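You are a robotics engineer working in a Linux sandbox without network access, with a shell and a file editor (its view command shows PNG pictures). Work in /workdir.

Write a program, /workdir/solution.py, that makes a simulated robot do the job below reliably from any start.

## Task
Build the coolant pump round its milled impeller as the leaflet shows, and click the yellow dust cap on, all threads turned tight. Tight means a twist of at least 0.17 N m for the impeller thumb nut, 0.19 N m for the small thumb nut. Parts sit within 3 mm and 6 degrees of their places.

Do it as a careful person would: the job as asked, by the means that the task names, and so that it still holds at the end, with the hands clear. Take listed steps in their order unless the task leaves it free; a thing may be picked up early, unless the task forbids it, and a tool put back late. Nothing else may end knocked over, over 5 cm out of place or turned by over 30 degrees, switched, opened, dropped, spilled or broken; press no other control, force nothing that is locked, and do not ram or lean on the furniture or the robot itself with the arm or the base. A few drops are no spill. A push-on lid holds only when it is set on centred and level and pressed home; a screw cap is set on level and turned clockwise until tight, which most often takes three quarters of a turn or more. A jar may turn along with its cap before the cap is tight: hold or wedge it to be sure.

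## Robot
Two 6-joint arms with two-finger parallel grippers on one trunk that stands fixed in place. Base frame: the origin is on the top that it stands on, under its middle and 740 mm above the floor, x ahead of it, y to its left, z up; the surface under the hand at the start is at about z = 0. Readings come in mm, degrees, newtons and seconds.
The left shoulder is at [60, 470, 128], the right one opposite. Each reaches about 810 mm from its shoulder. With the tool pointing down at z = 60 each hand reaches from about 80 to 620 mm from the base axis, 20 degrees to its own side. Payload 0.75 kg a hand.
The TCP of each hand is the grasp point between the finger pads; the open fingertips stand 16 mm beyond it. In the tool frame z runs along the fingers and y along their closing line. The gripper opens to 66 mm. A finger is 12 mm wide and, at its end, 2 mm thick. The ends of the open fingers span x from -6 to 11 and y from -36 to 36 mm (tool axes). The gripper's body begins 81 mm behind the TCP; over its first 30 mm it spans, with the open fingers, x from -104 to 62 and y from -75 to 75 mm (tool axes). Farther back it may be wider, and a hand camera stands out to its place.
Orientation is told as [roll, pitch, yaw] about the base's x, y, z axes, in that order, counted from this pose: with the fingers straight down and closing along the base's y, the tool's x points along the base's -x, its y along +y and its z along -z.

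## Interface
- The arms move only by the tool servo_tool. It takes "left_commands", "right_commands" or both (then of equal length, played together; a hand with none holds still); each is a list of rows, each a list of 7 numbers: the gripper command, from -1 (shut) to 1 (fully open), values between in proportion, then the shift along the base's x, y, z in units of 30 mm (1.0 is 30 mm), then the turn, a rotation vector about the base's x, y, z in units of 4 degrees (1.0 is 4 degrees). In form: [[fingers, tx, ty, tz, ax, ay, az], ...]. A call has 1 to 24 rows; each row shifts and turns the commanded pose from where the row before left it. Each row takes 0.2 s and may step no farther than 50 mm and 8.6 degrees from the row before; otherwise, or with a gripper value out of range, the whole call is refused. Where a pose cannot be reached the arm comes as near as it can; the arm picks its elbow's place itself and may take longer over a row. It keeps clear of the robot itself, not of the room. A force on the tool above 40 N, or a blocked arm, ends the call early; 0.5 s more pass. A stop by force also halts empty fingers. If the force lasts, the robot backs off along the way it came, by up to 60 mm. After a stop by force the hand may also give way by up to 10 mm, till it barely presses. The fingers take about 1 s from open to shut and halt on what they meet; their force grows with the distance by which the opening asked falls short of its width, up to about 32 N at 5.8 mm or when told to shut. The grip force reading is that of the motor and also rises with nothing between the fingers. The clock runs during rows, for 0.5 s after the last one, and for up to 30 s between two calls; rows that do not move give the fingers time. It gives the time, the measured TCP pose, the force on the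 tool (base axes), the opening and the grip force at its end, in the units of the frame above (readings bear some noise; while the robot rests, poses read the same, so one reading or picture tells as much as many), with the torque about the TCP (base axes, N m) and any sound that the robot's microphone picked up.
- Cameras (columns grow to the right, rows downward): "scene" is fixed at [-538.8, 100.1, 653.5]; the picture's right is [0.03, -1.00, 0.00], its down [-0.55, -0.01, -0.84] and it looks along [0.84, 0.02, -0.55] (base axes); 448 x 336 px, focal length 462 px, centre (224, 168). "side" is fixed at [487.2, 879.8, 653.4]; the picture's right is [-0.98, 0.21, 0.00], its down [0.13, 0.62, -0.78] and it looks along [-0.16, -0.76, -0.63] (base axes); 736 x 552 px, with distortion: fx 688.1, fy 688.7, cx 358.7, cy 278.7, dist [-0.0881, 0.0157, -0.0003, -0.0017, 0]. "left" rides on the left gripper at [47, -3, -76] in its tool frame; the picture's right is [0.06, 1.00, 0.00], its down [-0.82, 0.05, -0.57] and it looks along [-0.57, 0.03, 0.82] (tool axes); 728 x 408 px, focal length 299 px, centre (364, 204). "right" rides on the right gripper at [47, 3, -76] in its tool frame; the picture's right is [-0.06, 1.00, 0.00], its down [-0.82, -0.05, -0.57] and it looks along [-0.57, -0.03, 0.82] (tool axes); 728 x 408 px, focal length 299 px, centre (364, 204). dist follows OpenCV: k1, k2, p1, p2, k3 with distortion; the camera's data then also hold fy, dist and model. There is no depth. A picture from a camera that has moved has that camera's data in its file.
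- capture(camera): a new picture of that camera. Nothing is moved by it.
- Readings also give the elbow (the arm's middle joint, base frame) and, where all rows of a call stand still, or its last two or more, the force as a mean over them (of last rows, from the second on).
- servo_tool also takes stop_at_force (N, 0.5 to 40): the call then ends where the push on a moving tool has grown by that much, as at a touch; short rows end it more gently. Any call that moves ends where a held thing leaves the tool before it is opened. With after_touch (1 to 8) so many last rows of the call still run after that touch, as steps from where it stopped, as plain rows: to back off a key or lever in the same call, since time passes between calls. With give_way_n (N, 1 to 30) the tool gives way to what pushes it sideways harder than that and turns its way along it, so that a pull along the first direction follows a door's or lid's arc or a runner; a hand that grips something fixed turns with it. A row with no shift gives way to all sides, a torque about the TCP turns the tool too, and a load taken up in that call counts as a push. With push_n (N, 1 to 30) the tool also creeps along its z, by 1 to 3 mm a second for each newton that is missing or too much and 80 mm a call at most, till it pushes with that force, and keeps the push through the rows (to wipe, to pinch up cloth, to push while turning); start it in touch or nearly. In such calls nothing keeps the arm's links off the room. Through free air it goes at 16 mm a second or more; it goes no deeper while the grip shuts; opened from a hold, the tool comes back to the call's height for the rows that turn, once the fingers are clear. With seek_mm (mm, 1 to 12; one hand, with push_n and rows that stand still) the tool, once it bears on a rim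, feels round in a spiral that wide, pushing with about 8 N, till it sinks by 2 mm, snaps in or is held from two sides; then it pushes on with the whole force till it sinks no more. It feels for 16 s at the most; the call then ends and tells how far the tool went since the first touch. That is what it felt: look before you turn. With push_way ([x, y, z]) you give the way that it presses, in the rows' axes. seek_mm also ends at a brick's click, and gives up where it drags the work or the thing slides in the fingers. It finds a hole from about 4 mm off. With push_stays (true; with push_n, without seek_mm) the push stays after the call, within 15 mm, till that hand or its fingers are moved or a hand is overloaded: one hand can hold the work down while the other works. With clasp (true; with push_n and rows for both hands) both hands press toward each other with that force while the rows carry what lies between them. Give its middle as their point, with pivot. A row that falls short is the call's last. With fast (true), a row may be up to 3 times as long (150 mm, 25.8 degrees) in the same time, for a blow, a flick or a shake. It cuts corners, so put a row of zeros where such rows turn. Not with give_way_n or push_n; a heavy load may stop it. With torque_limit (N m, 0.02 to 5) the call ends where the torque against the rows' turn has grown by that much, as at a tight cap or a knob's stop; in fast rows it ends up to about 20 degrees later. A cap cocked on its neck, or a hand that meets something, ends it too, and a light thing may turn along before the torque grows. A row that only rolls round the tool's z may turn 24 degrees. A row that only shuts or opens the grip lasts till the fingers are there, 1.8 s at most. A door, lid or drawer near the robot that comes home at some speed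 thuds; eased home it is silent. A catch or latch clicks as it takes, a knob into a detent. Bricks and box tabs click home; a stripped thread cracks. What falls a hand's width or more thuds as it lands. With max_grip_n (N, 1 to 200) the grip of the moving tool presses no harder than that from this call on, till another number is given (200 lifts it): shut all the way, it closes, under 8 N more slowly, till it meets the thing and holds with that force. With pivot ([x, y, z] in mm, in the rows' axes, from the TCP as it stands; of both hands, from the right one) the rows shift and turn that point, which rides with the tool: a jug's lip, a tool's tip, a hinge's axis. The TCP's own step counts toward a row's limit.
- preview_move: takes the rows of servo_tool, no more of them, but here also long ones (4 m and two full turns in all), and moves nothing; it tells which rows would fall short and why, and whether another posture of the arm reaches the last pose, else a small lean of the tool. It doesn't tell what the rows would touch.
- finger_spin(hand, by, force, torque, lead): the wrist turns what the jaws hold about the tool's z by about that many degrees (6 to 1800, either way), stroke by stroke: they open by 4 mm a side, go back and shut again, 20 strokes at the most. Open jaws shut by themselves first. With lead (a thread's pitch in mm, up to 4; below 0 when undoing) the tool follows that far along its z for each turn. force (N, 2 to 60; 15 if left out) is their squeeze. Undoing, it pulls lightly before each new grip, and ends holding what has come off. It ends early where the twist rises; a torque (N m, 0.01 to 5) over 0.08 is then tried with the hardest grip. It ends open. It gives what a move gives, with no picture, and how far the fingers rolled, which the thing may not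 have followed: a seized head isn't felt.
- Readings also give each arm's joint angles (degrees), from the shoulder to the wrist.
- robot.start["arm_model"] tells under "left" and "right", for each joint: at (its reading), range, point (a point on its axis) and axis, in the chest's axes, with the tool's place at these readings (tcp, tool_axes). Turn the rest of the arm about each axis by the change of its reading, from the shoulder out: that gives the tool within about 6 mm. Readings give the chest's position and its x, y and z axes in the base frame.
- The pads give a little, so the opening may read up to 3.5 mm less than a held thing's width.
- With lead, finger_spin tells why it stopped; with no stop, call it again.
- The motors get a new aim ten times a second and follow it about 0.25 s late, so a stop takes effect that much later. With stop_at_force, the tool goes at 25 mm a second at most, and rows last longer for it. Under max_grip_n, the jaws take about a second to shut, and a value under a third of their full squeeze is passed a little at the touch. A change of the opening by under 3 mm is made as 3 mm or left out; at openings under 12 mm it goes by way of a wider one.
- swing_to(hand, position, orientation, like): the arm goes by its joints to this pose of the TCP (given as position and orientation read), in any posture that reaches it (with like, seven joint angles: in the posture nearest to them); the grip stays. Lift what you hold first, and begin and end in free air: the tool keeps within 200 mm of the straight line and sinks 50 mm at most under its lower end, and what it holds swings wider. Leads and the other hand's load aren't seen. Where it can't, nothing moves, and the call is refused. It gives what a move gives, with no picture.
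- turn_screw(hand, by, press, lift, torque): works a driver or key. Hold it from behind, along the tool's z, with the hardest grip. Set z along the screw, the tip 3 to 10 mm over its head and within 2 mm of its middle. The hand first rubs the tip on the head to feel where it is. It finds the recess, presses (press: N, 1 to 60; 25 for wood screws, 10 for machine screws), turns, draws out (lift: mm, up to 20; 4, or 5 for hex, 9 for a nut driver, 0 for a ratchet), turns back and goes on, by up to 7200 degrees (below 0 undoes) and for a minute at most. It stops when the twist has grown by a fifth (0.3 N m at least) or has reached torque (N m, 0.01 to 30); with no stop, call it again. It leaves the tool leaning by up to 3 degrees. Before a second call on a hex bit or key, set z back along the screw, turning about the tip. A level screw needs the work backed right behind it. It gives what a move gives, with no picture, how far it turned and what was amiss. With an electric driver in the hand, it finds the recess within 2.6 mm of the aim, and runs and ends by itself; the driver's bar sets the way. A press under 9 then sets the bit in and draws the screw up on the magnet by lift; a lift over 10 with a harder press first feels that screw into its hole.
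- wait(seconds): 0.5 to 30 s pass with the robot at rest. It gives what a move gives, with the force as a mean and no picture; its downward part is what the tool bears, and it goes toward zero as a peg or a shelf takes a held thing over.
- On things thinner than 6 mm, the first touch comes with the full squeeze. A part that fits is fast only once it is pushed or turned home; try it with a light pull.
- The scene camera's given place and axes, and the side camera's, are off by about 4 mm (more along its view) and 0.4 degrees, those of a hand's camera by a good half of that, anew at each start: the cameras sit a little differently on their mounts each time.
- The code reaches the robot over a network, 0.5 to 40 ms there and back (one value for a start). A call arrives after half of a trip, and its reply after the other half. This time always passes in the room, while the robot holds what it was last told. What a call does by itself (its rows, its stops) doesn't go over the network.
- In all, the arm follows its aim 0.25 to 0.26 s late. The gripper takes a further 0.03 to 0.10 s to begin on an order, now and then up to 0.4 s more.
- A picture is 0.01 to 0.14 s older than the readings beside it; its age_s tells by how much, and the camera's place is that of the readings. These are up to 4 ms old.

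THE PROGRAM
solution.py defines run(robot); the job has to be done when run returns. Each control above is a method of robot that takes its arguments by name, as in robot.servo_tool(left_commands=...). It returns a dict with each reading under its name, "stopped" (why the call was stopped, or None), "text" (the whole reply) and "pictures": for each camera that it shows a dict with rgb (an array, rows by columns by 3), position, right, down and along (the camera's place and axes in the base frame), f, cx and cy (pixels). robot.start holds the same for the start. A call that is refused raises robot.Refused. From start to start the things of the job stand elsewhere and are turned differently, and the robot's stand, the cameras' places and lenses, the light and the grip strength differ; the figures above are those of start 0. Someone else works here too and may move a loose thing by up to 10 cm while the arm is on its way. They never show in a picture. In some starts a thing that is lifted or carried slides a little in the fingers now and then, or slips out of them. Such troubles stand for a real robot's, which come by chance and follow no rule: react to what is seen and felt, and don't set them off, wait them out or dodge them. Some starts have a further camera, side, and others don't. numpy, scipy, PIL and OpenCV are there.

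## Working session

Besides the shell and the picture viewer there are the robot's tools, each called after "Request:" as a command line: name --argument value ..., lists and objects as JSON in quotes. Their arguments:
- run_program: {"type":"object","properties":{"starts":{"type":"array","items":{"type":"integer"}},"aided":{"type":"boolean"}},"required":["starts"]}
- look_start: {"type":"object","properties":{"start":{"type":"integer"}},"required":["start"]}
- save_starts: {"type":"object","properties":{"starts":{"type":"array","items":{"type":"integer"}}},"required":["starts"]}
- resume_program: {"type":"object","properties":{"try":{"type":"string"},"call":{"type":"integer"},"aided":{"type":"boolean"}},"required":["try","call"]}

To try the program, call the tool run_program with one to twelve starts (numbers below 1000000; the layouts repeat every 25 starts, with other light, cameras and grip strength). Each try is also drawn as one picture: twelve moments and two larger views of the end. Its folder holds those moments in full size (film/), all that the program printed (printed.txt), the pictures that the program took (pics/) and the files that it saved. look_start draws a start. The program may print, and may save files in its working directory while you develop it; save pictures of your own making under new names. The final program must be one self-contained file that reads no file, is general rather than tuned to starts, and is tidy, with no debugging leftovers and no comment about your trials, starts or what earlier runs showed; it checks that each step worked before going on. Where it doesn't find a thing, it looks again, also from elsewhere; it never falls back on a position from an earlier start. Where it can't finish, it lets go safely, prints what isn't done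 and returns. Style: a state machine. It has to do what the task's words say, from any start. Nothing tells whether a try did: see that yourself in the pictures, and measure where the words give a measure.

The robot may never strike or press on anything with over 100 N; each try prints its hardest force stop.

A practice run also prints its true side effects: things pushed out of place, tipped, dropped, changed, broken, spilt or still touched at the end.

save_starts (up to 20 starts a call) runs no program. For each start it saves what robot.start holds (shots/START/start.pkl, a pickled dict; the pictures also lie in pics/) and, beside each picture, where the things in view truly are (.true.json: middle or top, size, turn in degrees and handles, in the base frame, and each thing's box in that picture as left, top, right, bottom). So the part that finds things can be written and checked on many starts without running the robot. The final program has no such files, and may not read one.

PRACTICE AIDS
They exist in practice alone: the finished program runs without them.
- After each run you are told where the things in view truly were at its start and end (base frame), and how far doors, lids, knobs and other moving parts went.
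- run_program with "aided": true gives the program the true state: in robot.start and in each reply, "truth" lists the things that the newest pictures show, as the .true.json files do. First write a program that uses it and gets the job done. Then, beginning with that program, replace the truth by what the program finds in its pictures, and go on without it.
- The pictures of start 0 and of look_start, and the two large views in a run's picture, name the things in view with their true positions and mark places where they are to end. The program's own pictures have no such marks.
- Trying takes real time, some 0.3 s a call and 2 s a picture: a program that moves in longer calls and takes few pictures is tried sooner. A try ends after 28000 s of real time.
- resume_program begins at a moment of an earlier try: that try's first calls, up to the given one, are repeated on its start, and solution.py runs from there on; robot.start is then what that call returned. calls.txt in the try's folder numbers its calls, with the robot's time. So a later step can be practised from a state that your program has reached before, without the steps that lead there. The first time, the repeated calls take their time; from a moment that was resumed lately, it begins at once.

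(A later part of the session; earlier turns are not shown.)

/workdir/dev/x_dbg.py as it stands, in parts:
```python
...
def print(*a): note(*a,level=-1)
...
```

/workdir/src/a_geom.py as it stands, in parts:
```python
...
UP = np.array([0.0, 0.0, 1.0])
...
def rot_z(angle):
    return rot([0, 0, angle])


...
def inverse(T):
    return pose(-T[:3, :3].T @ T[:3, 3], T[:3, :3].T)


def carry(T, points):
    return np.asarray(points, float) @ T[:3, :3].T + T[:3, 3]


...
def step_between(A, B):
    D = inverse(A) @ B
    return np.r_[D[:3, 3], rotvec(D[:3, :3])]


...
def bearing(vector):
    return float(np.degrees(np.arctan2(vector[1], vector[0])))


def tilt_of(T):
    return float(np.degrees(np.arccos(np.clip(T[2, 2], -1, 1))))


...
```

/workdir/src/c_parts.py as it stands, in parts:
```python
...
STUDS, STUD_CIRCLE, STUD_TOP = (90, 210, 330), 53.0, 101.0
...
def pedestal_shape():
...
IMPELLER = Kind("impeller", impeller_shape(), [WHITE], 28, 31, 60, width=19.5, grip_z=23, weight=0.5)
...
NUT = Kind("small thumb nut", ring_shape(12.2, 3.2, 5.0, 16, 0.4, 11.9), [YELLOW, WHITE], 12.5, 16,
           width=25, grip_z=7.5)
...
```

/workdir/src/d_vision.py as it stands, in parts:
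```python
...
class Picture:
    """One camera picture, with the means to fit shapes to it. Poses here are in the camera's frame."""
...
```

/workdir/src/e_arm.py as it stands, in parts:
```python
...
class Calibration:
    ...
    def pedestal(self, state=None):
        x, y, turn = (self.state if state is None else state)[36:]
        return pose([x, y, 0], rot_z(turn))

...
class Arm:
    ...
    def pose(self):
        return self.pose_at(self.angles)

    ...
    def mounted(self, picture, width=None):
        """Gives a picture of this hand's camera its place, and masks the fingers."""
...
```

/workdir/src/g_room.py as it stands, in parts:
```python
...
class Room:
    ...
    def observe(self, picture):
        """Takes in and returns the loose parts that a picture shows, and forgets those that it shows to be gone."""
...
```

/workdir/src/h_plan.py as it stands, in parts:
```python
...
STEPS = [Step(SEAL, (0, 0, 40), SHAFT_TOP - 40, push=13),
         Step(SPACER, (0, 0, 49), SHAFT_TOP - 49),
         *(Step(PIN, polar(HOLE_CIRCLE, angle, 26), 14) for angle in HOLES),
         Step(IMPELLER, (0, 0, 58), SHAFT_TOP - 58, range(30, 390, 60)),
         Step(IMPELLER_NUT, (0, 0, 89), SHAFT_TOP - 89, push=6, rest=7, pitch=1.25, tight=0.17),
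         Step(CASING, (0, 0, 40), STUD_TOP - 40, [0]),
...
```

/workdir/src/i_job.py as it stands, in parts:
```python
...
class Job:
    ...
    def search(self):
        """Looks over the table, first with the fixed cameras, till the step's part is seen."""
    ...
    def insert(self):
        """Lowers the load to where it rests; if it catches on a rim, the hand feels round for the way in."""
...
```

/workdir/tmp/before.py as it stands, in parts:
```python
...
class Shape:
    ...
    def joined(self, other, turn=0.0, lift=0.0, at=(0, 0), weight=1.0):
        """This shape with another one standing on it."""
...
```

```bash
cd /workdir && cat dev/ck.py && cat dev/x_dbg.py && ls -t tmp/*.py | head -8 && grep -n "def look" -A22 src/e_arm.py && grep -n "def mounted" -A14 src/e_arm.py && grep -n "def find_mount" -A22 src/e_arm.py && grep -n "class Picture" -A32 src/d_vision.py && grep -n "    def check" -A42 src/i_job.py
```

```text
import sys; sys.path.insert(0,'/workdir/dev')
from lib import *
class _U(pickle.Unpickler):
    def persistent_load(s,p):
        if p[0]=='robot': return None
        if p[0]=='step': return STEPS[p[1]]
        if p[0]=='kind': k=[k for k in list(globals().values()) if isinstance(k,Kind) and k.name==p[1]][0].upright; return k.fallen[p[2]] if p[2:] else k
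        return globals()[p[1]]
    def find_class(s,m,n):
        import lib
        if hasattr(lib,n) and not m.startswith(('numpy','collections','builtins')): return getattr(lib,n)
        return super().find_class(m,n)
def ck(run,n): return _U(open(f'/workdir/runs/{run}/ck_{n}.pkl','rb')).load()


# ---- development harness
import pickle,time,sys
np.set_printoptions(suppress=True,precision=1,linewidth=220)
KINDS={'shaft seal':SEAL,'bronze spacer':SPACER,'milled impeller':IMPELLER,'dowel pin':PIN,'pump casing':CASING,'inlet cover':COVER,'impeller thumb nut':IMPELLER_NUT,'dust cap':CAP,'small thumb nut':NUT,'dowel holder':HOLDER}
class Spy:
    def __init__(s,robot): s.r=robot; s.start=robot.start; s.Refused=robot.Refused; s.truth=robot.start.get('truth'); s.n=0; s.last=robot.start; s.cams=[]
    def __getattr__(s,name):
        f=getattr(s.r,name)
        def g(**k):
            try: r=f(**k)
            except s.Refused as e: s.n+=1; note('REFUSED',name,str(e)[:300]); raise
            s.n+=1; s.last=r
            if r.get('truth'): s.truth=r['truth']
            if sounds(r): note('SOUND',sounds(r))
            return r
        return g
def sounds(r): return [l[:120] for l in r.get('text','').split('\n') if 'sound' in l.lower() or 'heard' in l.lower()]
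JOINTS=[]; SPY=None; LOG=None; CAMS=[]; _print=print
def note(*a,level=0):
    s=f'[{SPY.n}] '+' '.join(f'{x:.2f}' if isinstance(x,float) else str(x) for x in a)
    LOG.write(f'{level} {s}\n'); LOG.flush()
    if level<0: _print(s)
def print(*a): note(*a,level=-1)
def note_sightings(pic,seen):
    note('  sees',', '.join(f'{t.kind.name.split()[0]}-{t.kind.name.split()[-1]}{round(tilt_of(t.kind.lie)) or str()} {t.T[0,3]:.0f},{t.T[1,3]:.0f}{(chr(44)+str(round(t.T[2,3])))*(t.kind.upright is PIN)} {t.likeness:.2f}/{t.scale:.1f}' for t in seen),level=1)
def note_truth(job):
    tr=SPY.truth
    if not tr: return
    p=[t for t in tr if t['name']=='pump pedestal']
    if not p: return
    P=pose([*p[0]['centre'][:2],0],rot_z(p[0]['yaw'])); c=carry(P@job.seat,[0,0,8])
    ts=[t for t in tr if KINDS.get(t['name']) is job.step.kind]
    if ts:
        t=min(ts,key=lambda t:norm(t['centre']-c)); note('   truth',t['name'],carry(inverse(P),t['centre']),t['foot_top_z'],'tilt',t['tilt'],'ped',p[0]['centre'][:2],p[0]['yaw'])
class _P(pickle.Pickler):
    def persistent_id(s,o):
        if isinstance(o,Spy): return ('robot',)
        if isinstance(o,Kind) and o.name!='pedestal': return ('kind',o.name)+(() if o.upright is o else (o.upright.fallen.index(o),))
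        if isinstance(o,Step): return ('step',STEPS.index(o))
        if isinstance(o,type) and globals().get(o.__name__) is o and o.__module__==__name__: return ('class',o.__name__)
class _U(pickle.Unpickler):
    def persistent_load(s,p):
        if p[0]=='robot': return SPY
        if p[0]=='step': return STEPS[p[1]]
        if p[0]=='kind': k=[k for k in globals().values() if isinstance(k,Kind) and k.name==p[1]][0]; return k.fallen[p[2]] if p[2:] else k
        return globals()[p[1]]
def note_state(job,state):
    name=state.__name__
    note('==',name,job.step.kind.name if job.steps else '',f"t={SPY.last.get('time',0):.0f}",level=0)
    if name in ('next_step','recover','align','screw','press','find_pedestal','check','insert','pick','set_down'):
        for v in [a.view for a in job.arms]: v._edge_maps=v._colours=None; v.rgb=v.tone=None
        for a in job.arms: a.reply={k:v for k,v in a.reply.items() if k!='pictures'}
        with open(f'ck_{SPY.n}.pkl','wb') as f: _P(f).dump((SPY.n,SPY.truth,job,name))
    if name==STOP_AT[0] and len(STEPS)-len(job.steps)>=STOP_AT[1]: raise SystemExit
_look=Arm.look
def _logged(arm):
    p=_look(arm); CAMS.append(dict(n=SPY.n,hand=arm.hand,camera=p.camera,mount=arm.mount,width=arm.width,ped=arm.calibration.pedestal(),held=arm.held if arm.load else None,load=arm.load and arm.load.kind.name,truth=SPY.truth,doubt=p.doubt)); return p
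Arm.look=_logged
def run(robot):
    global SPY,LOG
    SPY=Spy(robot); LOG=open('log.txt','w'); t0=time.process_time()
    if globals().get('NOSIDE'): SPY.start=dict(robot.start,pictures={k:v for k,v in robot.start['pictures'].items() if k!='side'})
    try:
        if FROM: SPY.n,SPY.truth,job,name=_U(open(FROM,'rb')).load(); job.__dict__={**dict(turned=0.,fast=False),**job.__dict__}; [a.__dict__.setdefault('snapped',False) for a in job.arms]; job.room.__dict__={**Room(job.arms).__dict__,**job.room.__dict__}; (experiment(job) if 'experiment' in globals() else job.run(getattr(job,name)))
        else: experiment(Job(SPY)) if 'experiment' in globals() else Job(SPY).run()
    except SystemExit: pass
    except Exception:
        import traceback; note(traceback.format_exc()[-900:],level=-1)
    finally: pickle.dump(CAMS,open('cams.pkl','wb')); pickle.dump(JOINTS,open('joints.pkl','wb')); _print('calls',SPY.n,'cpu',round(time.process_time()-t0))
tmp/t2.py
tmp/t1.py
tmp/x_perch.py
tmp/askew.py
tmp/x_heap.py
tmp/q4.py
tmp/q3.py
tmp/q2.py
220:    def look(self):
221-        return self.mounted(Picture(self.robot.capture(camera=self.hand)["pictures"][self.hand]))
222-
223-    def mounted(self, picture, width=None):
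224-        """Gives a picture of this hand's camera its place, and masks the fingers."""
225-        picture.camera, picture.doubt = self.pose @ self.mount, (2, 0.4, 0.4) if self.calibrated else (15, 4, 4)
226-        covered = np.zeros_like(picture.free)
227-        for outline in finger_outlines(width or self.width):
228-            cv2.fillPoly(covered, [np.round(picture.project(carry(inverse(self.mount), outline))).astype(np.int32)], 1)
229-        picture.free = 1 - cv2.dilate(covered, np.ones((7, 7), np.uint8))
230-        return picture
231-
232-    def find_mount(self, picture):
233-        """Finds from the open fingers' outlines how the camera sits on the hand. Tells whether it did."""
234-        picture.free[:] = 1
235-        for shift in itertools.product((0, -4, 4), repeat=3):
236-            fit = picture.fit(fingers_shape(self.width), inverse(shifted(MOUNTS[self.hand], shift)),
237-                              (2, 2, 2, 0.25, 0.25, 0.25), reaches=(20, 10, 5, 2.5, 1.5))
238-            if fit.share > 0.75:
239-                self.mount = inverse(fit.T)
240-                self.view = self.mounted(picture)
241-                note("mount", self.hand, shift, fit.share, self.mount[:3, 3] - MOUNTS[self.hand][:3, 3])  #dbg
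242-                return True
223:    def mounted(self, picture, width=None):
224-        """Gives a picture of this hand's camera its place, and masks the fingers."""
225-        picture.camera, picture.doubt = self.pose @ self.mount, (2, 0.4, 0.4) if self.calibrated else (15, 4, 4)
226-        covered = np.zeros_like(picture.free)
227-        for outline in finger_outlines(width or self.width):
228-            cv2.fillPoly(covered, [np.round(picture.project(carry(inverse(self.mount), outline))).astype(np.int32)], 1)
229-        picture.free = 1 - cv2.dilate(covered, np.ones((7, 7), np.uint8))
230-        return picture
231-
232-    def find_mount(self, picture):
233-        """Finds from the open fingers' outlines how the camera sits on the hand. Tells whether it did."""
234-        picture.free[:] = 1
235-        for shift in itertools.product((0, -4, 4), repeat=3):
236-            fit = picture.fit(fingers_shape(self.width), inverse(shifted(MOUNTS[self.hand], shift)),
237-                              (2, 2, 2, 0.25, 0.25, 0.25), reaches=(20, 10, 5, 2.5, 1.5))
232:    def find_mount(self, picture):
233-        """Finds from the open fingers' outlines how the camera sits on the hand. Tells whether it did."""
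234-        picture.free[:] = 1
235-        for shift in itertools.product((0, -4, 4), repeat=3):
236-            fit = picture.fit(fingers_shape(self.width), inverse(shifted(MOUNTS[self.hand], shift)),
237-                              (2, 2, 2, 0.25, 0.25, 0.25), reaches=(20, 10, 5, 2.5, 1.5))
238-            if fit.share > 0.75:
239-                self.mount = inverse(fit.T)
240-                self.view = self.mounted(picture)
241-                note("mount", self.hand, shift, fit.share, self.mount[:3, 3] - MOUNTS[self.hand][:3, 3])  #dbg
242-                return True
243-        return False
244-
245-    def anchor(self):
246-        """Makes the robot's aim known again where it is in doubt, without moving the arm."""
247-        if self.adrift:
248-            aim = self.aim_for(self.angles, 0)
249-            T = self.linkage.forward(aim)
250-            orientation = Rotation.from_matrix(T[:3, :3] @ DOWN).as_euler("xyz", degrees=True)
251-            try:
252-                reply = self.robot.swing_to(hand=self.hand, position=T[:3, 3].tolist(),
253-                                            orientation=orientation.tolist(),
254-                                            like=list(self.reply[self.hand + "_joint angles"]))
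3:class Picture:
4-    """One camera picture, with the means to fit shapes to it. Poses here are in the camera's frame."""
5-
6-    BINS = 8
7-
8-    def __init__(self, data):
9-        self.rgb = np.ascontiguousarray(data["rgb"][:, :, :3], np.uint8)
10-        self.height, self.width = self.rgb.shape[:2]
11-        self.focal = np.array([data["f"], data.get("fy", data["f"])])
12-        self.centre = np.array([data["cx"], data["cy"]]) - 0.5
13-        if data.get("dist") is not None:
14-            K = np.diag([*self.focal, 1.0])
15-            K[:2, 2] = self.centre
16-            self.rgb = cv2.undistort(self.rgb, K, np.array(data["dist"], float))
17-        axes = np.array([data["right"], data["down"], data["along"]], float).T
18-        self.camera = pose(data["position"], Rotation.from_matrix(axes).as_matrix())
19-        self.doubt = (5, 0.5, 0.5)      # how far the table's height and its two tilts may differ as seen from there
20-        self.free = np.ones((self.height, self.width), np.uint8)
21-        lab = cv2.cvtColor(self.rgb.astype(np.float32) / 255, cv2.COLOR_RGB2Lab)
22-        self.tone = np.dstack([cv2.GaussianBlur(lab[:, :, 0], (0, 0), 0.5),
23-                               1.5 * cv2.GaussianBlur(lab[:, :, 1:], (0, 0), 0.8)])
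24-        self._edge_maps = self._colours = None
25-
26-    def project(self, points):
27-        return points[..., :2] / np.maximum(points[..., 2:], 1.0) * self.focal + self.centre
28-
29-    def ray(self, pixel):
30-        return np.r_[(np.asarray(pixel, float) - self.centre) / self.focal, 1.0]
31-
32-    def on_plane(self, pixel, z):
33-        """Where the ray of a pixel meets the level plane at height z."""
34-        ray = self.camera[:3, :3] @ self.ray(pixel)
35-        return self.camera[:3, 3] + ray * (z - self.camera[2, 3]) / min(ray[2], -1e-3)
513:    def check(self):
514-        """Looks whether the part sits on its seat; where it doesn't seem to, looks again from elsewhere."""
515-        step, kind = self.step, self.step.kind
516-        tracked, seated, places = False, False, []
517-        for arm, angles in [(self.arm, None), *self.planner.seat_views(kind, self.pedestal.T @ self.seat)[:4]]:
518-            if angles is not None:
519-                arm.opening = arm.OPEN
520-                self.travel(arm, angles)
521-            picture = arm.look()
522-            tracked = self.track_pedestal(arm, picture)
523-            T = self.see_seated(picture) if tracked else None
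524-            if T is not None:
525-                places.append(T)
526-                seated = T[2, 3] < self.seat[2, 3] + 3.5
527-            if seated or len(places) == 2:
528-                break
529-        if not places:
530-            if not tracked:
531-                return self.find_pedestal
532-            self.room.lose(kind, self.pedestal.T[:3, 3])
533-            self.seat, self.fast = None, False
534-            return self.find
535-        note_truth(self)  #dbg
536-        if not seated or (step.pitch or kind is CAP) and not self.fast:
537-            self.thing.T = places[-1 if seated else 0]
538-            return self.retake
539-        if kind is CAP and self.arm.snapped:
540-            print("The cap has clicked on.")
541-        whole = self.pedestal.kind
542-        whole.shape = whole.shape.joined(kind.shape, bearing(self.seat[:3, 0]), self.seat[2, 3], self.seat[:2, 3], 0.5)
543-        self.steps.pop(0)
544-        return self.next_step
545-
546-    def retake(self):
547-        """Grips a part anew that is on the pedestal but not home."""
548-        arm, kind = self.arm, self.step.kind
549-        self.attempt(f"seating the {kind.name}", 4)
550-        T, deep = self.thing.T @ self.grasp, kind.deep
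551-        arm.opening, self.fast = let_go_at(kind) + 2, False
552-        self.travel(arm, shifted(T, UP * max(deep + 35, 150 - T[2, 3])))
553-        self.see_pedestal(arm, arm.look(), 15)
554-        arm.glide(shifted(T, UP * (deep + 20)))
555-        for height in (deep + 10, deep + 3, deep / 2 + 1, 2.5, 0.3):
```

```bash
cd /workdir && grep -n "class Kind" -A75 src/c_parts.py && grep -n "def casing_shape" -A22 src/c_parts.py && grep -n "def nut_shape" -A12 src/c_parts.py; grep -n "    def gap" -A20 src/b_shape.py; grep -n "    def hides" -A28 src/b_shape.py; grep -n "    def add" -A14 src/b_shape.py
```

```text
187:class Kind:
188-    """A kind of part: its looks, its size and where the fingertips take it."""
189-
190-    def __init__(self, name, shape, colours, radius, height, period=0, width=0, grip_z=0, squeeze=200, weight=0.2,
191-                 mirrors=False):
192-        self.name, self.shape, self.colours, self.radius, self.height = name, shape, colours, radius, height
193-        self.period = period        # the turn after which it looks the same; 0 for a round part
194-        self.width, self.grip_z, self.squeeze, self.weight = width, grip_z, squeeze, weight
195-        self.deep = height - grip_z                             # how far the fingertips go past its top
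196-        self.upright, self.lie, self.fallen = self, pose(), []  # a fallen kind is its upright kind at pose lie
197-        self.rim, self.totter, self.reversible = np.zeros((1, 3)), 0, False
198-        self.mirrors = mirrors                                  # whether it may take on the table's colour
199-
200-    def may_fall(self, tilts, grip_z, totter, underside=None, mirrors=False, width=None):
201-        """Adds the kinds of thing that a round part is when it rests tilted that far; then it may mirror the table.
202-
203-        Let go at a tilt of up to totter, it comes to stand again. A part with no underside stands on either end.
204-        """
205-        shape = self.shape.joined(underside or Shape())
206-        self.rim, self.totter, self.reversible = np.vstack([self.rim, shape.points]), totter, not underside
207-        for tilt in tilts:
208-            other, axes = copy.copy(self), rot([0, tilt, 0])
209-            low, high = (self.rim @ axes.T).min(0), (self.rim @ axes.T).max(0)
210-            other.lie = pose([-(low[0] + high[0]) / 2, 0, -low[2]], axes)
211-            other.shape = Tipped(shape, other.lie)
212-            other.radius, other.height = max(high[:2] - low[:2]) / 2, high[2] - low[2]
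213-            other.period = 0 if tilt == 180 else 180 if tilt == 90 and self.reversible else 360
214-            other.grip_z, other.deep, other.mirrors, other.width = grip_z, 16, mirrors, width or self.width
215-            self.fallen.append(other)
216-
217-    @property
218-    def least_share(self):
219-        """How much of its edges a close picture has to bear out."""
220-        return 0.25 if self.mirrors else 0.41
221-
222-    def balls(self):
223-        size = min(self.radius, self.height / 2)
224-        return np.array([(*polar(self.radius - size, angle, z), size) for angle in range(0, 360, 60)
225-                         for z in {size, self.height - size}])
226-
227-
228-SEAL = Kind("shaft seal", ring_shape(13.9, 6.3, 0, 9, 0.55), [BLACK], 14, 9, width=28, grip_z=2.5, squeeze=12)
229-SPACER = Kind("bronze spacer", ring_shape(10.35, 6.2, 0, 9, 0.65), [YELLOW, WHITE], 10.5, 9, width=21, grip_z=2.5)
230-PIN = Kind("dowel pin", pin_shape(), [WHITE], 4, 40, width=8, grip_z=26, mirrors=True)
231-IMPELLER = Kind("impeller", impeller_shape(), [WHITE], 28, 31, 60, width=19.5, grip_z=23, weight=0.5)
232-IMPELLER_NUT = Kind("impeller thumb nut", impeller_nut_shape(), [BLACK], 11, 21, width=22, grip_z=3.5)
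233-CASING = Kind("casing", casing_shape(), [BLUE], 64, 40, 360, width=8, grip_z=29, weight=3.5)
234-COVER = Kind("inlet cover", cover_shape(), [WHITE], 62.5, 38, 120, width=35, grip_z=22, weight=2.5)
235-NUT = Kind("small thumb nut", ring_shape(12.2, 3.2, 5.0, 16, 0.4, 11.9), [YELLOW, WHITE], 12.5, 16,
236-           width=25, grip_z=7.5)
237-CAP = Kind("dust cap", cap_shape(), [YELLOW], 20.5, 13, width=41, grip_z=4, squeeze=12)
238-HOLDER = Kind("dowel holder", holder_shape(), [WHITE], 48, 20, 180)
239-LOOSE = (SEAL, SPACER, IMPELLER, IMPELLER_NUT, CASING, COVER, NUT, CAP, HOLDER)
240-SEAL.may_fall([90], 4.5, 30)
241-SPACER.may_fall([90], 4.5, 30)
242-PIN.may_fall([90, 33], 26, 0, mirrors=True)
243-IMPELLER.may_fall([124], 2, 50, underside_shape(5.6, 28), mirrors=True, width=56)
244-IMPELLER_NUT.may_fall([90, 120], 5.8, 30, underside_shape(4.2))
245-NUT.may_fall([46, 90, 180], 10.5, 10, underside_shape(3.3, 7.65, 4.5))
246-CAP.may_fall([90, 180], 6, 30, underside_shape(17.75))
247-
248-
139:def casing_shape():
140-    ears = [(angle, STUD_CIRCLE, 9.5, 3.5) for angle in STUDS] + [(angle, HOLE_CIRCLE, 9.0, 4.55) for angle in HOLES]
141-    shape = eared_shape(sorted(ears), 30, 40)
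142-    shape.circle(AXIS, 30, 40, 30)
143-    shape.circle(AXIS, 30, 0, 20, 0.4)
144-    shape.box(polar(60, 30), 30, 22, 7, 13, 27)
145-    return shape
146-
147-
148-def cover_shape():
149-    shape = eared_shape([(angle, STUD_CIRCLE, 9.5, 3.5) for angle in STUDS], 12.75, 8)
150-    shape.wall(AXIS, 17.5, 8, 37.5, 4, 0.5, bore=12.75)
151-    shape.circle(AXIS, 17.5, 8, 16, 0.3)
152-    shape.circle(AXIS, 16.9, 38, 20, 0.5)
153-    shape.circle(AXIS, 12.75, 38, 20)
154-    return shape
155-
156-
157-def cap_shape():
158-    shape = Shape()
159-    shape.circle(AXIS, 20.4, 12, 36)
160-    shape.circle(AXIS, 20.4, 0, 36, 0.6)
161-    shape.wall(AXIS, 20.4, 0, 12, 2)
92:    def gap(self, points):
93-        """How far each point lies from the nearest solid."""
94-        x, y, z = np.moveaxis(points, -1, 0)
95-        least = np.full(x.shape, 1e4)
96-
97-        def outside(*beyond):
98-            return np.sqrt(sum(np.maximum(d, 0) ** 2 for d in beyond)) + np.minimum(np.max(beyond, 0), 0)
99-
100-        for cx, cy, radius, bore, foot, top in self.cylinders:
101-            r = np.hypot(x - cx, y - cy)
102-            across = np.maximum(r - radius, bore - r) if bore else r - radius
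103-            least = np.minimum(least, outside(across, np.maximum(foot - z, z - top)))
104-        for cx, cy, turn, half_length, half_width, foot, top in self.boxes:
105-            c, s, _ = polar(1, turn)
106-            u, v = c * (x - cx) + s * (y - cy), c * (y - cy) - s * (x - cx)
107-            least = np.minimum(least, outside(abs(u) - half_length, abs(v) - half_width, np.maximum(foot - z, z - top)))
108-        return least
109-
110-
111-class Tipped:
112-    """A shape that lies at a pose."""
--
124:    def gap(self, points):
125-        return self.shape.gap(carry(self.back, points))
126-
127-
67:    def hides(self, points, eye, margin=-0.25):
68-        """Which points lie behind a solid, grown by margin, as seen from eye."""
69-        ray = eye - points
70-        ray[np.abs(ray) < 1e-9] = 1e-9
71-        hidden = np.zeros(len(points), bool)
72-
73-        def span(start, slope, low, high):
74-            a, b = (low - margin - start) / slope, (high + margin - start) / slope
75-            return np.maximum(np.minimum(a, b), 0), np.minimum(np.maximum(a, b), 1)
76-
77-        flat = ray[:, :2]
78-        for x, y, radius, bore, foot, top in self.cylinders:
79-            t0, t1 = span(points[:, 2], ray[:, 2], foot, top)
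80-            start = points[:, :2] - (x, y)
81-            nearest = np.clip(-(start * flat).sum(1) / (flat * flat).sum(1), t0, t1)
82-            r0, r1, least = (norm(start + flat * t[:, None], axis=1) for t in (t0, t1, nearest))
83-            hidden |= (t1 > t0) & (least < radius + margin) & (np.maximum(r0, r1) > bore - margin)
84-        for x, y, turn, half_length, half_width, foot, top in self.boxes:
85-            axes = rot_z(turn)
86-            start, slope = (points - (x, y, 0)) @ axes, ray @ axes + 1e-12
87-            spans = [span(start[:, i], slope[:, i], low, high) for i, (low, high) in
88-                     enumerate([(-half_length, half_length), (-half_width, half_width), (foot, top)])]
89-            hidden |= np.min([s[1] for s in spans], 0) > np.max([s[0] for s in spans], 0)
90-        return hidden
91-
92-    def gap(self, points):
93-        """How far each point lies from the nearest solid."""
94-        x, y, z = np.moveaxis(points, -1, 0)
95-        least = np.full(x.shape, 1e4)
--
121:    def hides(self, points, eye, margin=-0.25):
122-        return self.shape.hides(carry(self.back, points), carry(self.back, eye), margin)
123-
124-    def gap(self, points):
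125-        return self.shape.gap(carry(self.back, points))
126-
127-
```

```bash
cd /workdir && cat dev/lib.py | head -40; cat > tmp/r13.py <<'E'
import sys; sys.path.insert(0,'/workdir/dev')
from ck import *
import glob,json,time
D='/workdir/runs/057_start70013/pics/'
PT=pose([275.5,51,0],rot_z(-134.5))
def built():
    sh=pedestal_shape()
    for st in STEPS[:-2]:
        seat=st.seats[0]
        if st.kind is IMPELLER: seat=st.seats[0]
        sh=sh.joined(st.kind.shape,bearing(seat[:3,0]),seat[2,3],seat[:2,3],0.5)
    return sh
def load_pic(name):
    c=json.load(open(D+name+'.json')); c['rgb']=cv2.imread(D+name+'.png')[...,::-1]; return Picture(c)
if __name__=='__main__':
    print([ (s.kind.name,s.seats[0][:3,3].round(0).tolist()) for s in STEPS][-5:],STUD_TOP)
    print(carry(inverse(PT),[[288,103,96],[314,15,96]]))
E
python3 tmp/r13.py; ls runs/055_start48012/ck_* | tr '\n' ' ' | sed 's/runs.055_start48012.//g'; grep -n "def see_pedestal" -A28 src/i_job.py; grep -n "def search" -A16 src/d_vision.py
```

```text
import sys,glob,pickle,json,time
sys.path.insert(0,'/workdir/tmp')
for _f in sorted(glob.glob('/workdir/src/*.py')): exec(compile(open(_f).read(),_f,'exec'))
np.set_printoptions(suppress=True,precision=2,linewidth=190)
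from mont import mont
exec(open('/workdir/dev/lib_dbg.py').read())
def overlay(pic,items,s=2,box=None,gam=1.):
    im=cv2.resize(pic.rgb[:,:,::-1],None,fx=s,fy=s,interpolation=cv2.INTER_CUBIC)
    if gam!=1: im=cv2.convertScaleAbs((im/255.)**gam*255)
    for it in items:
        sh,T=it[:2]; scr=it[2] if len(it)>2 else ()
        _,P,uv,n,w=pic.visible_edges(sh,T,scr)
        if not len(uv): continue
        off,st,br=pic.find_edges(uv,n,1.5)
        for p,o,t in zip(uv,off,st):
            cv2.circle(im,tuple(int(x) for x in np.round(((p+.5)*s-.5)*16)),int(16*max(1,s/3)),(0,255,0) if abs(o)<.8 and t>3 else (0,0,255),-1,cv2.LINE_AA,4)
    if box: im=im[int(box[1]*s):int(box[3]*s),int(box[0]*s):int(box[2]*s)]
    return im
def read_pose(r,h): return pose(r[h+'_position'],Rotation.from_euler('xyz',r[h+'_orientation'],degrees=True).as_matrix()@DOWN)
def shape_fit(make,par,free,views,rounds=6,reach=(3,2,1.5,1.5,1.5,1.5),spread=(30,30,30,8,8,8),sig=2.,verbose=True):
    """views: list of [pic,T,extra]; joint GN over shape params and poses"""
    par=dict(par); p0=dict(par)
    for it in range(rounds):
        A=np.eye(len(free))/sig**2; bb=np.array([(p0[k]-par[k])/sig**2 for k in free]); sc=[]
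        for v in views:
            pic=v[0]; ex=v[2:] ; sh=make(par,*ex)
            f=pic.fit(sh,v[1],spread,reaches=(reach[min(it,len(reach)-1)],)); v[1]=T=f.T; sc.append(f.share)
            idx,P,uv,n,w=pic.visible_edges(sh,T); r=reach[min(it,len(reach)-1)]
            if len(idx)<8: continue
            off,st,br=pic.find_edges(uv,n,r); eye=inverse(T)[:3,3]
            Js=[]
            for k in free:
                P2=make({**par,k:par[k]+.01},*ex).edges(eye)[0][idx]; Js.append(((pic.project(carry(T,P2))-uv)*n).sum(1)/.01)
            Jp=[((pic.project(carry(nudge(T,np.eye(6)[i]*.01),P))-uv)*n).sum(1)/.01 for i in range(6)]+[-br]
            Js=np.array(Js).T; Jp=np.array(Jp).T
            W=w*st**2/(st**2+9)/(1+(off/(r/2.5))**2)**2/.25
            Hp=Jp.T@(Jp*W[:,None])+np.diag(1/np.r_[spread,.25]**2); C=Js.T@(Jp*W[:,None]); Hi=np.linalg.inv(Hp)
            A+=Js.T@(Js*W[:,None])-C@Hi@C.T; bb+=Js.T@(W*off)-C@Hi@(Jp.T@(W*off))
        d=np.linalg.solve(A,bb)
        for k,x in zip(free,d): par[k]+=x
[('inlet cover', [0.0, 0.0, 80.0]), ('small thumb nut', [0.0, 53.0, 88.0]), ('small thumb nut', [-46.0, -27.0, 88.0]), ('small thumb nut', [46.0, -27.0, 88.0]), ('dust cap', [0.0, 0.0, 108.0])] 101.0
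[[-45.85 -27.53  96.  ]
 [ -1.31  52.69  96.  ]]
ck_0.pkl ck_108.pkl ck_121.pkl ck_137.pkl ck_138.pkl ck_143.pkl ck_156.pkl ck_169.pkl ck_179.pkl ck_180.pkl ck_187.pkl ck_200.pkl ck_213.pkl ck_222.pkl ck_223.pkl ck_230.pkl ck_243.pkl ck_256.pkl ck_271.pkl ck_272.pkl ck_279.pkl ck_292.pkl ck_312.pkl ck_325.pkl ck_338.pkl ck_342.pkl ck_397.pkl ck_398.pkl ck_403.pkl ck_416.pkl ck_429.pkl ck_43.pkl ck_446.pkl ck_447.pkl ck_454.pkl ck_467.pkl ck_481.pkl ck_497.pkl ck_498.pkl ck_505.pkl ck_518.pkl ck_532.pkl ck_538.pkl ck_56.pkl ck_595.pkl ck_596.pkl ck_603.pkl ck_616.pkl ck_636.pkl ck_649.pkl ck_662.pkl ck_665.pkl ck_69.pkl ck_717.pkl ck_718.pkl ck_725.pkl ck_738.pkl ck_752.pkl ck_755.pkl ck_776.pkl ck_779.pkl ck_792.pkl ck_793.pkl ck_833.pkl ck_834.pkl ck_839.pkl ck_852.pkl ck_865.pkl ck_882.pkl ck_883.pkl ck_89.pkl ck_90.pkl ck_95.pkl 87:    def see_pedestal(self, arm, picture, reach=0, least=0.33, if_hidden=False):
88-        """Improves the calibration by a picture of the pedestal. Tells whether it was seen about where expected."""
89-        shape, T = self.pedestal.kind.shape, inverse(picture.camera) @ self.calibration.pedestal()
90-        screens = [(arm.load.kind.shape, inverse(arm.mount) @ arm.held)] if arm.load else []
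91-        screens += [(self.step.kind.shape, T @ self.seat)] if not arm.load and self.seat is not None else []
92-        if reach < 20 and picture.visible_edges(shape, T, screens)[4].sum() < 18:
93-            note("  pedestal hidden")  #dbg
94-            return if_hidden
95-        if reach > 10:
96-            spread = (30, 30, 10, 5, 5, 8)
97-            fit = picture.search(shape, T, spread, reach, range(-6, 7, 3), screens)
98-            for _ in range(2):
99-                finer = picture.fit(shape, fit.T, spread, (10, 6, 4, 2.5, 1.5, 1.5), screens)
100-                fit = max(fit, finer, key=lambda f: f.worth)
101-        else:
102-            fit = picture.fit(shape, T, (5, 5, 5, 2, 2, 2), screens=screens)
103-            if reach:
104-                wider = picture.search(shape, T, (5, 5, 5, 2, 2, 2), reach, screens=screens)
105-                fit = max(fit, wider, key=lambda f: f.worth)
106-        seen = fit.share > least and fit.count > 15 and self.calibration.learn(arm, fit, 60)
107-        note(f"  pedestal {seen} share {fit.share:.2f} n {fit.count:.0f}", step_between(T, fit.T), level=0 if not seen else 1 if reach else 2)  #dbg
108-        self.pedestal.T = self.calibration.pedestal()
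109-        return seen
110-
111-    def track_pedestal(self, arm, picture):
112-        """Like see_pedestal, for a pedestal that may have been pushed since it was last seen."""
113-        self.calibration.pedestal_nudged()
114-        if self.see_pedestal(arm, picture, 15):
115-            return True
172:    def search(self, shape, T, spread, reach, turns=(0,), screens=(), tries=3):
173-        """The best fit of a shape that lies up to reach pixels from T, turned by one of turns."""
174-        starts = sorted((self.slide(shape, T @ pose(axes=rot_z(turn)), reach, screens) for turn in turns),
175-                        key=lambda start: -start[0])
176-        return max((self.fit(shape, U, spread, screens=screens) for _, U in starts[:tries]), key=lambda f: f.worth)
177-
178-
179-class Fit:
180-    """A fitted pose, the share and the number of edge points that bear it out, and its sureness."""
181-
182-    def __init__(self, T, share, count, information):
183-        self.T, self.share, self.count, self.information = T, share, count, information
184-        self.worth = share * count / (count + 15)
185-
186-
```

```bash
cd /workdir && cat > tmp/r13b.py <<'E'
import sys; sys.path.insert(0,'/workdir/tmp')
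from r13 import *
from multiprocessing import Pool
n,truth,job,name=ck('055_start48012',717)
room=job.room; room.pedestal.T=PT; room.pedestal.kind.shape=built(); room.lost={NUT:np.array([160,-20,0.])}
def prep(nm):
    pic=load_pic(nm); arm=[a for a in job.arms if a.hand==nm.split('_')[1]][0]
    cam=pic.camera.copy(); arm.mounted(pic,66); pic.camera=cam
    sh=room.pedestal.kind.shape; spread=(30,30,10,5,5,8)
    fit=pic.search(sh,inverse(cam)@PT,spread,60,range(-6,7,3))
    for _ in range(3):
        f=pic.fit(sh,fit.T,spread,(10,6,4,2.5,1.5,1.5)); fit=max(fit,f,key=lambda f:f.worth)
    pic.camera=PT@inverse(fit.T)
    return pic,fit,step_between(cam,pic.camera)
def one(nm):
    pic,fit,d=prep(nm); out=f'{nm} ped {fit.share:.2f} n{fit.count:.0f} {d.round(1)}'
    room.things=[]; room.mirages=[]
    for t in room.observe(pic):
        if t.kind.upright is NUT: out+=f'\n     {round(tilt_of(t.kind.lie))} perched {t.perched} mid {carry(inverse(PT)@t.T,UP*t.kind.height/2).round(1)} base {t.T[:3,3].round(0)} like {t.likeness:.2f} scale {t.scale:.1f}'
    return out
if __name__=='__main__':
    names='850_left 855_left 864_left 871_right 879_left 887_left 891_left 899_right 913_right 919_left 924_left 928_left 953_right 959_left 976_left 981_left'.split()
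    with Pool(8) as p:
        for o in p.imap(one,names): print(o)
E
nproc; time python3 tmp/r13b.py
```

```text
2
850_left ped 0.71 n205 [ 2.5 -2.8 -1.2  0.2  1.2 -2.4]
     90 perched False mid [ 180.9 -115.2   11.5] base [67.  3. -1.] like 0.58 scale 1.4
     46 perched True mid [-47.5 -24.1 103.9] base [292. 102.  91.] like 0.54 scale 1.7
     46 perched True mid [ -2.5  46.8 105.6] base [311.  20.  93.] like 0.56 scale 1.5
855_left ped 0.68 n206 [ 0.   2.5  0.4  0.3  1.3 -2.4]
     90 perched True mid [43.2 27.  70.9] base [264.   1.  59.] like 0.62 scale 1.5
864_left ped 0.72 n233 [-1.6 -1.8  0.1  0.1  1.2 -2.5]
     90 perched False mid [ 180.5 -114.9   11.2] base [67.  3. -1.] like 0.49 scale 0.9
     46 perched True mid [  0.7  55.3 100.3] base [314.  12.  88.] like 0.59 scale 1.7
871_right ped 0.70 n200 [ 5.7 -1.3  3.6 -1.5 -2.7  3.7]
     180 perched False mid [ 178.1 -114.     8.1] base [69.  4.  0.] like 0.33 scale 1.1
     46 perched True mid [-39.8 -23.6 108.3] base [287.  96.  96.] like 0.55 scale 1.6
     90 perched True mid [45.8 25.7 77.9] base [262.   0.  66.] like 0.56 scale 1.4
879_left ped 0.68 n223 [ 0.1 -3.6 -0.3  0.1  1.1 -2.6]
     90 perched True mid [41.2 24.1 77.7] base [264.   5.  66.] like 0.78 scale 1.4
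887_left ped 0.71 n192 [ 5.1 -0.3  0.2  0.2  1.  -2.4]
891_left ped 0.65 n193 [ 5.   2.1 -0.6  0.4  0.8 -2.3]
899_right ped 0.57 n31 [-3.4 -1.9  1.  -1.   0.3  4.4]
     46 perched False mid [ 178.5 -117.5   11.9] base [67.  6. -0.] like 0.61 scale 0.8
913_right ped 0.59 n30 [-1.6 -2.6  2.1 -1.1 -0.   4.3]
     90 perched False mid [ 176.5 -118.6   12.1] base [67.  8. -0.] like 0.59 scale 0.8
919_left ped 0.77 n220 [-0.  -1.6 -2.   0.5  1.4 -2.5]
     90 perched False mid [345.6  55.   12.1] base [  73. -234.   -0.] like 0.38 scale 0.6
     46 perched True mid [-48.9 -32.1 109.9] base [287. 108.  98.] like 0.55 scale 1.2
     46 perched True mid [ -3.5  46.8 104.2] base [311.  21.  92.] like 0.62 scale 1.0
924_left ped 0.75 n178 [ 2.   1.5  0.7  0.1  1.2 -2.3]
     90 perched False mid [ 180.5 -114.9   11.4] base [67.  3. -1.] like 0.66 scale 1.0
928_left ped 0.68 n205 [ 0.   2.9  0.9  0.3  1.3 -2.4]
     46 perched True mid [  0.8  55.4 105.4] base [314.  12.  93.] like 0.56 scale 1.8
     90 perched True mid [43.4 27.1 70.2] base [264.   1.  58.] like 0.62 scale 1.5
953_right ped 0.57 n33 [ 1.8 -2.7  2.8 -1.1 -0.6  4.2]
     46 perched False mid [ 177.6 -116.6   12.2] base [68.  6. -0.] like 0.62 scale 0.8
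959_left ped 0.53 n31 [19.  33.1  3.4  1.5 -0.7 -3.8]
     90 perched False mid [205.2 -91.7  13. ] base [ 66. -31.   1.] like 0.70 scale 0.7
976_left ped 0.79 n206 [-1.1 -1.7 -3.9  0.6  1.5 -2.5]
     46 perched True mid [-12.5  30.  110.5] base [306.  39.  98.] like 0.52 scale 0.8
     46 perched True mid [-51.8 -36.5 105.5] base [286. 114.  93.] like 0.54 scale 0.9
981_left ped 0.74 n165 [ 1.8  1.3  0.5 -0.   1.2 -2.3]
     90 perched False mid [ 179.6 -114.9   11.8] base [68.  3. -0.] like 0.65 scale 1.1
real	0m27.858s
user	0m52.410s
sys	0m0.437s
```

```bash
cd /workdir && python3 - <<'E'
import cv2,numpy as np
D='runs/057_start70013/pics/'
a=cv2.resize(cv2.imread(D+'905_left.png')[0:260,150:550],None,fx=2,fy=2,interpolation=cv2.INTER_CUBIC)
b=cv2.resize(cv2.imread(D+'737_right.png')[0:260,328:728],None,fx=2,fy=2,interpolation=cv2.INTER_CUBIC)
cv2.imwrite('tmp/n13.png',np.hstack([a,b]))
E
```

```text
(no output)
```

View /workdir/tmp/n13.png

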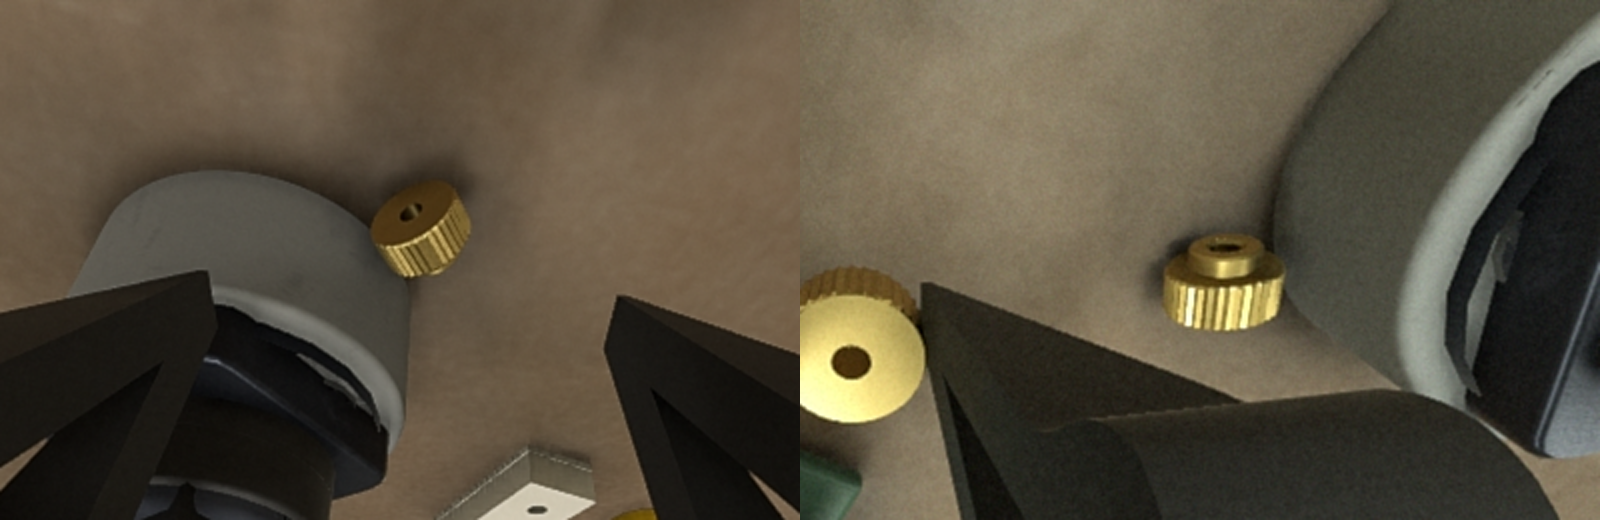

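```bash
cd /workdir && sed -n 1,86p src/i_job.py && sed -n 116,203p src/i_job.py && grep -n "    def box" -A10 src/b_shape.py && grep -n "    def joined" -A16 src/b_shape.py; grep -n "\.width" src/e_arm.py src/i_job.py | grep -v dbg | cut -c1-160; sed -n 1,12p runs/057_start70013/calls.txt | head -3; sed -n 780,792p runs/057_start70013/calls.txt
```

```text
# ----------------------------------------------------------------------- job

class GiveUp(Exception):
    """The job cannot be finished."""


class Job:
    """The state machine. Each state is a method that returns the next one."""

    def __init__(self, robot):
        self.robot, self.calibration = robot, Calibration()
        self.arms = [Arm(robot, hand, self.calibration) for hand in MOUNTS]
        self.room = Room(self.arms)
        self.planner, self.pedestal = Planner(self.arms, self.room), self.room.pedestal
        self.steps, self.tries, self.parked = list(STEPS), Counter(), []
        self.arm = self.thing = self.grasp = self.seat = self.last_place = None
        self.direct = False                 # whether the grasp serves for the seat
        self.turned, self.fast = 0.0, False  # how far a nut has been turned; whether it is tight, or the cap is home

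    @property
    def step(self):
        return self.steps[0]

    def run(self, state=None):
        state = state or self.set_up
        try:
            while state:
                note_state(self, state)  #dbg
                try:
                    state = state()
                except (Trouble, ValueError, self.robot.Refused) as trouble:
                    print(f"Trouble: {trouble}")
                    self.attempt("getting over trouble", 6)
                    state = self.recover
        except GiveUp as reason:
            print(f"Giving up: {reason}")
            self.stand_down()
        print("Not done: " + ", ".join(step.kind.name for step in self.steps) if self.steps else "The pump is built.")

    def attempt(self, what, limit):
        self.tries[what] += 1
        if self.tries[what] > limit:
            raise GiveUp(f"{what} has failed {limit} times")

    # Moving and looking

    def travel(self, arm, goal):
        """Goes to a pose or to angles, after parking the other arm."""
        for other in self.arms:
            if other is not arm:
                self.park(other)
        self.parked = [other for other in self.parked if other is not arm]
        arm.adrift = True       # the aim creeps over many calls, and a stop of the other arm resets it
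        self.drive(arm, arm.angles_for(goal) if goal.ndim == 2 else goal)

    def drive(self, arm, angles):
        for _ in range(3):
            path = next(filter(arm.reaches, self.room.routes(arm, angles)), None)
            if path is None:
                raise NoWay(f"the {arm.hand} arm finds no way")
            if arm.follow(path):
                return
            if arm.reply["stopped"]:
                arm.rise(arm.pose[2, 3] + 30)
        raise Trouble(f"the {arm.hand} arm does not get through")

    def park(self, arm):
        if arm not in self.parked:
            arm.opening = arm.opening if arm.load else arm.OPEN
            self.drive(arm, self.planner.parking(arm))
            self.parked.append(arm)

    def fixed_views(self):
        """New pictures of the fixed cameras, with both arms out of the way."""
        for arm in self.arms:
            self.park(arm)
        return [Picture(self.robot.capture(camera=name)["pictures"][name])
                for name in ("scene", "side") if name in self.robot.start["pictures"]]

    def look_round(self, hints):
        """A hand's picture of a piece of the table that has not been searched yet, if there is one."""
        arm, angles = self.planner.lookout(hints)
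        if arm:
            self.travel(arm, angles)
            return arm.look()

        self.calibration.pedestal_anew(self.pedestal.T)
        return self.see_pedestal(arm, picture, 80, least=0.4)

    def see_load(self, arm, picture):
        """Finds how the load sits in the fingers. Tells whether the picture bears that out, as far as it shows it."""
        fit = fit_in_hand(picture, arm.load, arm.held, arm.mount, self.room.hiding(picture))
        note(f"  load share {fit.share:.2f}", step_between(arm.held, arm.mount @ fit.T), "w", arm.width, level=1 if norm(step_between(arm.held, arm.mount @ fit.T)) < 3 and fit.share > 0.5 else 0)  #dbg
        arm.held, arm.load.likeness = arm.mount @ fit.T, max(fit.share, 0.75)
        return fit.share > 0.25 or fit.count < 15

    def see_seated(self, picture):
        """Where a picture shows the step's part at its seat or above it, if it does."""
        kind, back = self.step.kind, inverse(picture.camera)
        seat, screens = self.pedestal.T @ self.seat, self.room.hiding(picture)
        spread = (1, 1, 1.5, 1.5, 1.5, 3 if kind.period else 0.1)
        fits = [picture.fit(kind.shape, back @ seat @ pose(UP * height), spread, (4, 2.5, 1.5, 1.5), screens)
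                for height in np.arange(0, self.step.entry + 3, 3)]
        fit = max(fits, key=lambda f: f.worth + 0.08 * (f is fits[0]))
        note(f" CHECK {kind.name} share {fit.share:.2f} n {fit.count:.0f}", step_between(back @ seat, fit.T), "seat", fits[0].share, "others", max(f.share for f in fits[2:]))  #dbg
        return picture.camera @ fit.T if fit.share > 0.45 and fit.count > 15 else None

    def sink(self, arm, T, point, least=1.0):
        """Creeps till a point of the tool is as at pose T, going down by least at any rate."""
        way = arm.miss(T, point)
        way[2] = min(way[2], -least)
        if not arm.creep(way):
            raise Trouble("the hand was stopped on its way down")

    def over_seat(self, height):
        """The tool's pose with the load that high above its seat."""
        return self.calibration.pedestal() @ pose(UP * height) @ self.seat @ inverse(self.arm.held)

    def off_seat(self):
        """How far the load's foot lies from its seat."""
        return -self.arm.miss(self.over_seat(0), self.arm.held[:3, 3])

    def lower(self, way_left, slow_above, push):
        """Creeps down, by short steps at either end, till the hand pushes that hard or something snaps.

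        way_left tells how far the load has to go; it is steered sideways only above slow_above.
        """
        arm, limit = self.arm, np.clip(self.arm.push, 2, 6) + push      # the joints' friction reads as a push
        for _ in range(40):
            way = way_left()
            if arm.push > limit or way[2] > 4 or arm.snapped:
                break
            down = 3 if -way[2] > slow_above - 4 else np.clip(-way[2] - 3, 3, 6)
            whole = arm.creep(np.r_[way[:2] * (-way[2] > slow_above), -down])
            note("  lower", down, -way_left() @ rot_z(arm.angles[0]), arm.reply[arm.hand + "_ft_force"], level=1 if arm.push > limit else 2)  #dbg
            if not whole:
                break

    def take_hold(self):
        """Shuts the fingers on the chosen thing. Tells whether they hold something of its width."""
        arm, thing, kind = self.arm, self.thing, self.step.kind
        arm.grip(0, kind.squeeze)
        arm.snapped = False
        if abs(arm.width - thing.kind.width + 1) > 4:
            note("  wrong width", arm.width)  #dbg
            return False
        self.room.forget(thing)
        self.room.pins_left -= thing.in_holder
        thing.in_holder = thing.perched = False
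        arm.load, arm.held, thing.likeness = thing, inverse(arm.pose) @ thing.T, 0.75
        arm.held[1, 3] -= carry(arm.held @ self.grasp, TIP)[1]
        arm.held, self.grasp, thing.kind = arm.held @ thing.kind.lie, inverse(thing.kind.lie) @ self.grasp, kind
        self.see_load(arm, arm.look())
        return True

    def let_go(self, opening):
        arm = self.arm
        arm.ease()
        arm.load = None
        arm.grip(opening)
        arm.rise(max(arm.pose[2, 3] + 40, 150 * (norm(arm.pose[:2, 3] - self.pedestal.T[:2, 3]) < 100)))

    # States

    def set_up(self):
        pictures = {name: Picture(data) for name, data in self.robot.start["pictures"].items()}
        board = find_leaflet([picture for name, picture in pictures.items() if name not in MOUNTS])
        note("leaflet", board[:2, 3], bearing(board[:3, 0]))  #dbg
        self.room.add_leaflet(board)
        for arm in self.arms:
            if arm.hand in pictures and arm.width > arm.OPEN - 5:
                arm.find_mount(pictures[arm.hand])
        return self.find_mounts

39:    def box(self, centre, turn, half_length, half_width, foot, top):
40-        self.boxes.append((centre[0], centre[1], turn, half_length, half_width, foot, top))
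41-
42-    def joined(self, other, turn=0.0, lift=0.0, at=(0, 0), weight=1.0):
43-        """This shape with another one standing on it."""
44-        T = pose([at[0], at[1], lift], rot_z(turn))
45-        both = Shape()
46-        both.points = np.vstack([self.points, carry(T, other.points)])
47-        both.tangents = np.vstack([self.tangents, other.tangents @ T[:3, :3].T])
48-        both.weights = np.r_[self.weights, other.weights * weight]
49-        walls = np.c_[carry(T, other.walls[:, :3]), other.walls[:, 3:] * [1, 1, weight]]
42:    def joined(self, other, turn=0.0, lift=0.0, at=(0, 0), weight=1.0):
43-        """This shape with another one standing on it."""
44-        T = pose([at[0], at[1], lift], rot_z(turn))
45-        both = Shape()
46-        both.points = np.vstack([self.points, carry(T, other.points)])
47-        both.tangents = np.vstack([self.tangents, other.tangents @ T[:3, :3].T])
48-        both.weights = np.r_[self.weights, other.weights * weight]
49-        walls = np.c_[carry(T, other.walls[:, :3]), other.walls[:, 3:] * [1, 1, weight]]
50-        both.walls = np.vstack([self.walls, walls])
51-        both.cylinders = self.cylinders + [(*carry(T, [x, y, 0])[:2], r, bore, z0 + lift, z1 + lift)
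52-                                           for x, y, r, bore, z0, z1 in other.cylinders]
53-        both.boxes = self.boxes + [(*carry(T, [x, y, 0])[:2], a + turn, hx, hy, z0 + lift, z1 + lift)
54-                                   for x, y, a, hx, hy, z0, z1 in other.boxes]
55-        return both
56-
57-    def edges(self, eye):
58-        """Points, tangents and weights of all edges, with the outlines as seen from eye."""
src/e_arm.py:155:        self.width, self.reply = reply[self.hand + "_width"], reply
src/e_arm.py:227:        for outline in finger_outlines(width or self.width):
src/e_arm.py:236:            fit = picture.fit(fingers_shape(self.width), inverse(shifted(MOUNTS[self.hand], shift)),
src/e_arm.py:298:        if self.load and (left or self.width < 0.4 * self.load.kind.width):
src/i_job.py:173:        if abs(arm.width - thing.kind.width + 1) > 4:
src/i_job.py:200:            if arm.hand in pictures and arm.width > arm.OPEN - 5:
src/i_job.py:378:        self.let_go(arm.width + 18)
src/i_job.py:445:            if abs(arm.width - kind.width + 1) > 4:
src/i_job.py:459:        arm.grip(kind.width + 9)
src/i_job.py:562:            if arm.load and arm.width < 0.4 * arm.load.kind.width:
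src/i_job.py:569:                    arm.grip(max(arm.opening, arm.width + 8))
1 2.0 s swing_to
2 2.0 s preview_move
3 4.5 s servo_tool
780 922.7 s servo_tool
781 923.4 s servo_tool
782 924.2 s servo_tool
783 925.1 s servo_tool
784 926.4 s servo_tool
785 926.5 s capture
786 927.0 s preview_move
787 929.2 s servo_tool
788 929.2 s capture
789 929.2 s capture
790 940.7 s swing_to
791 940.8 s preview_move
792 942.9 s servo_tool
```

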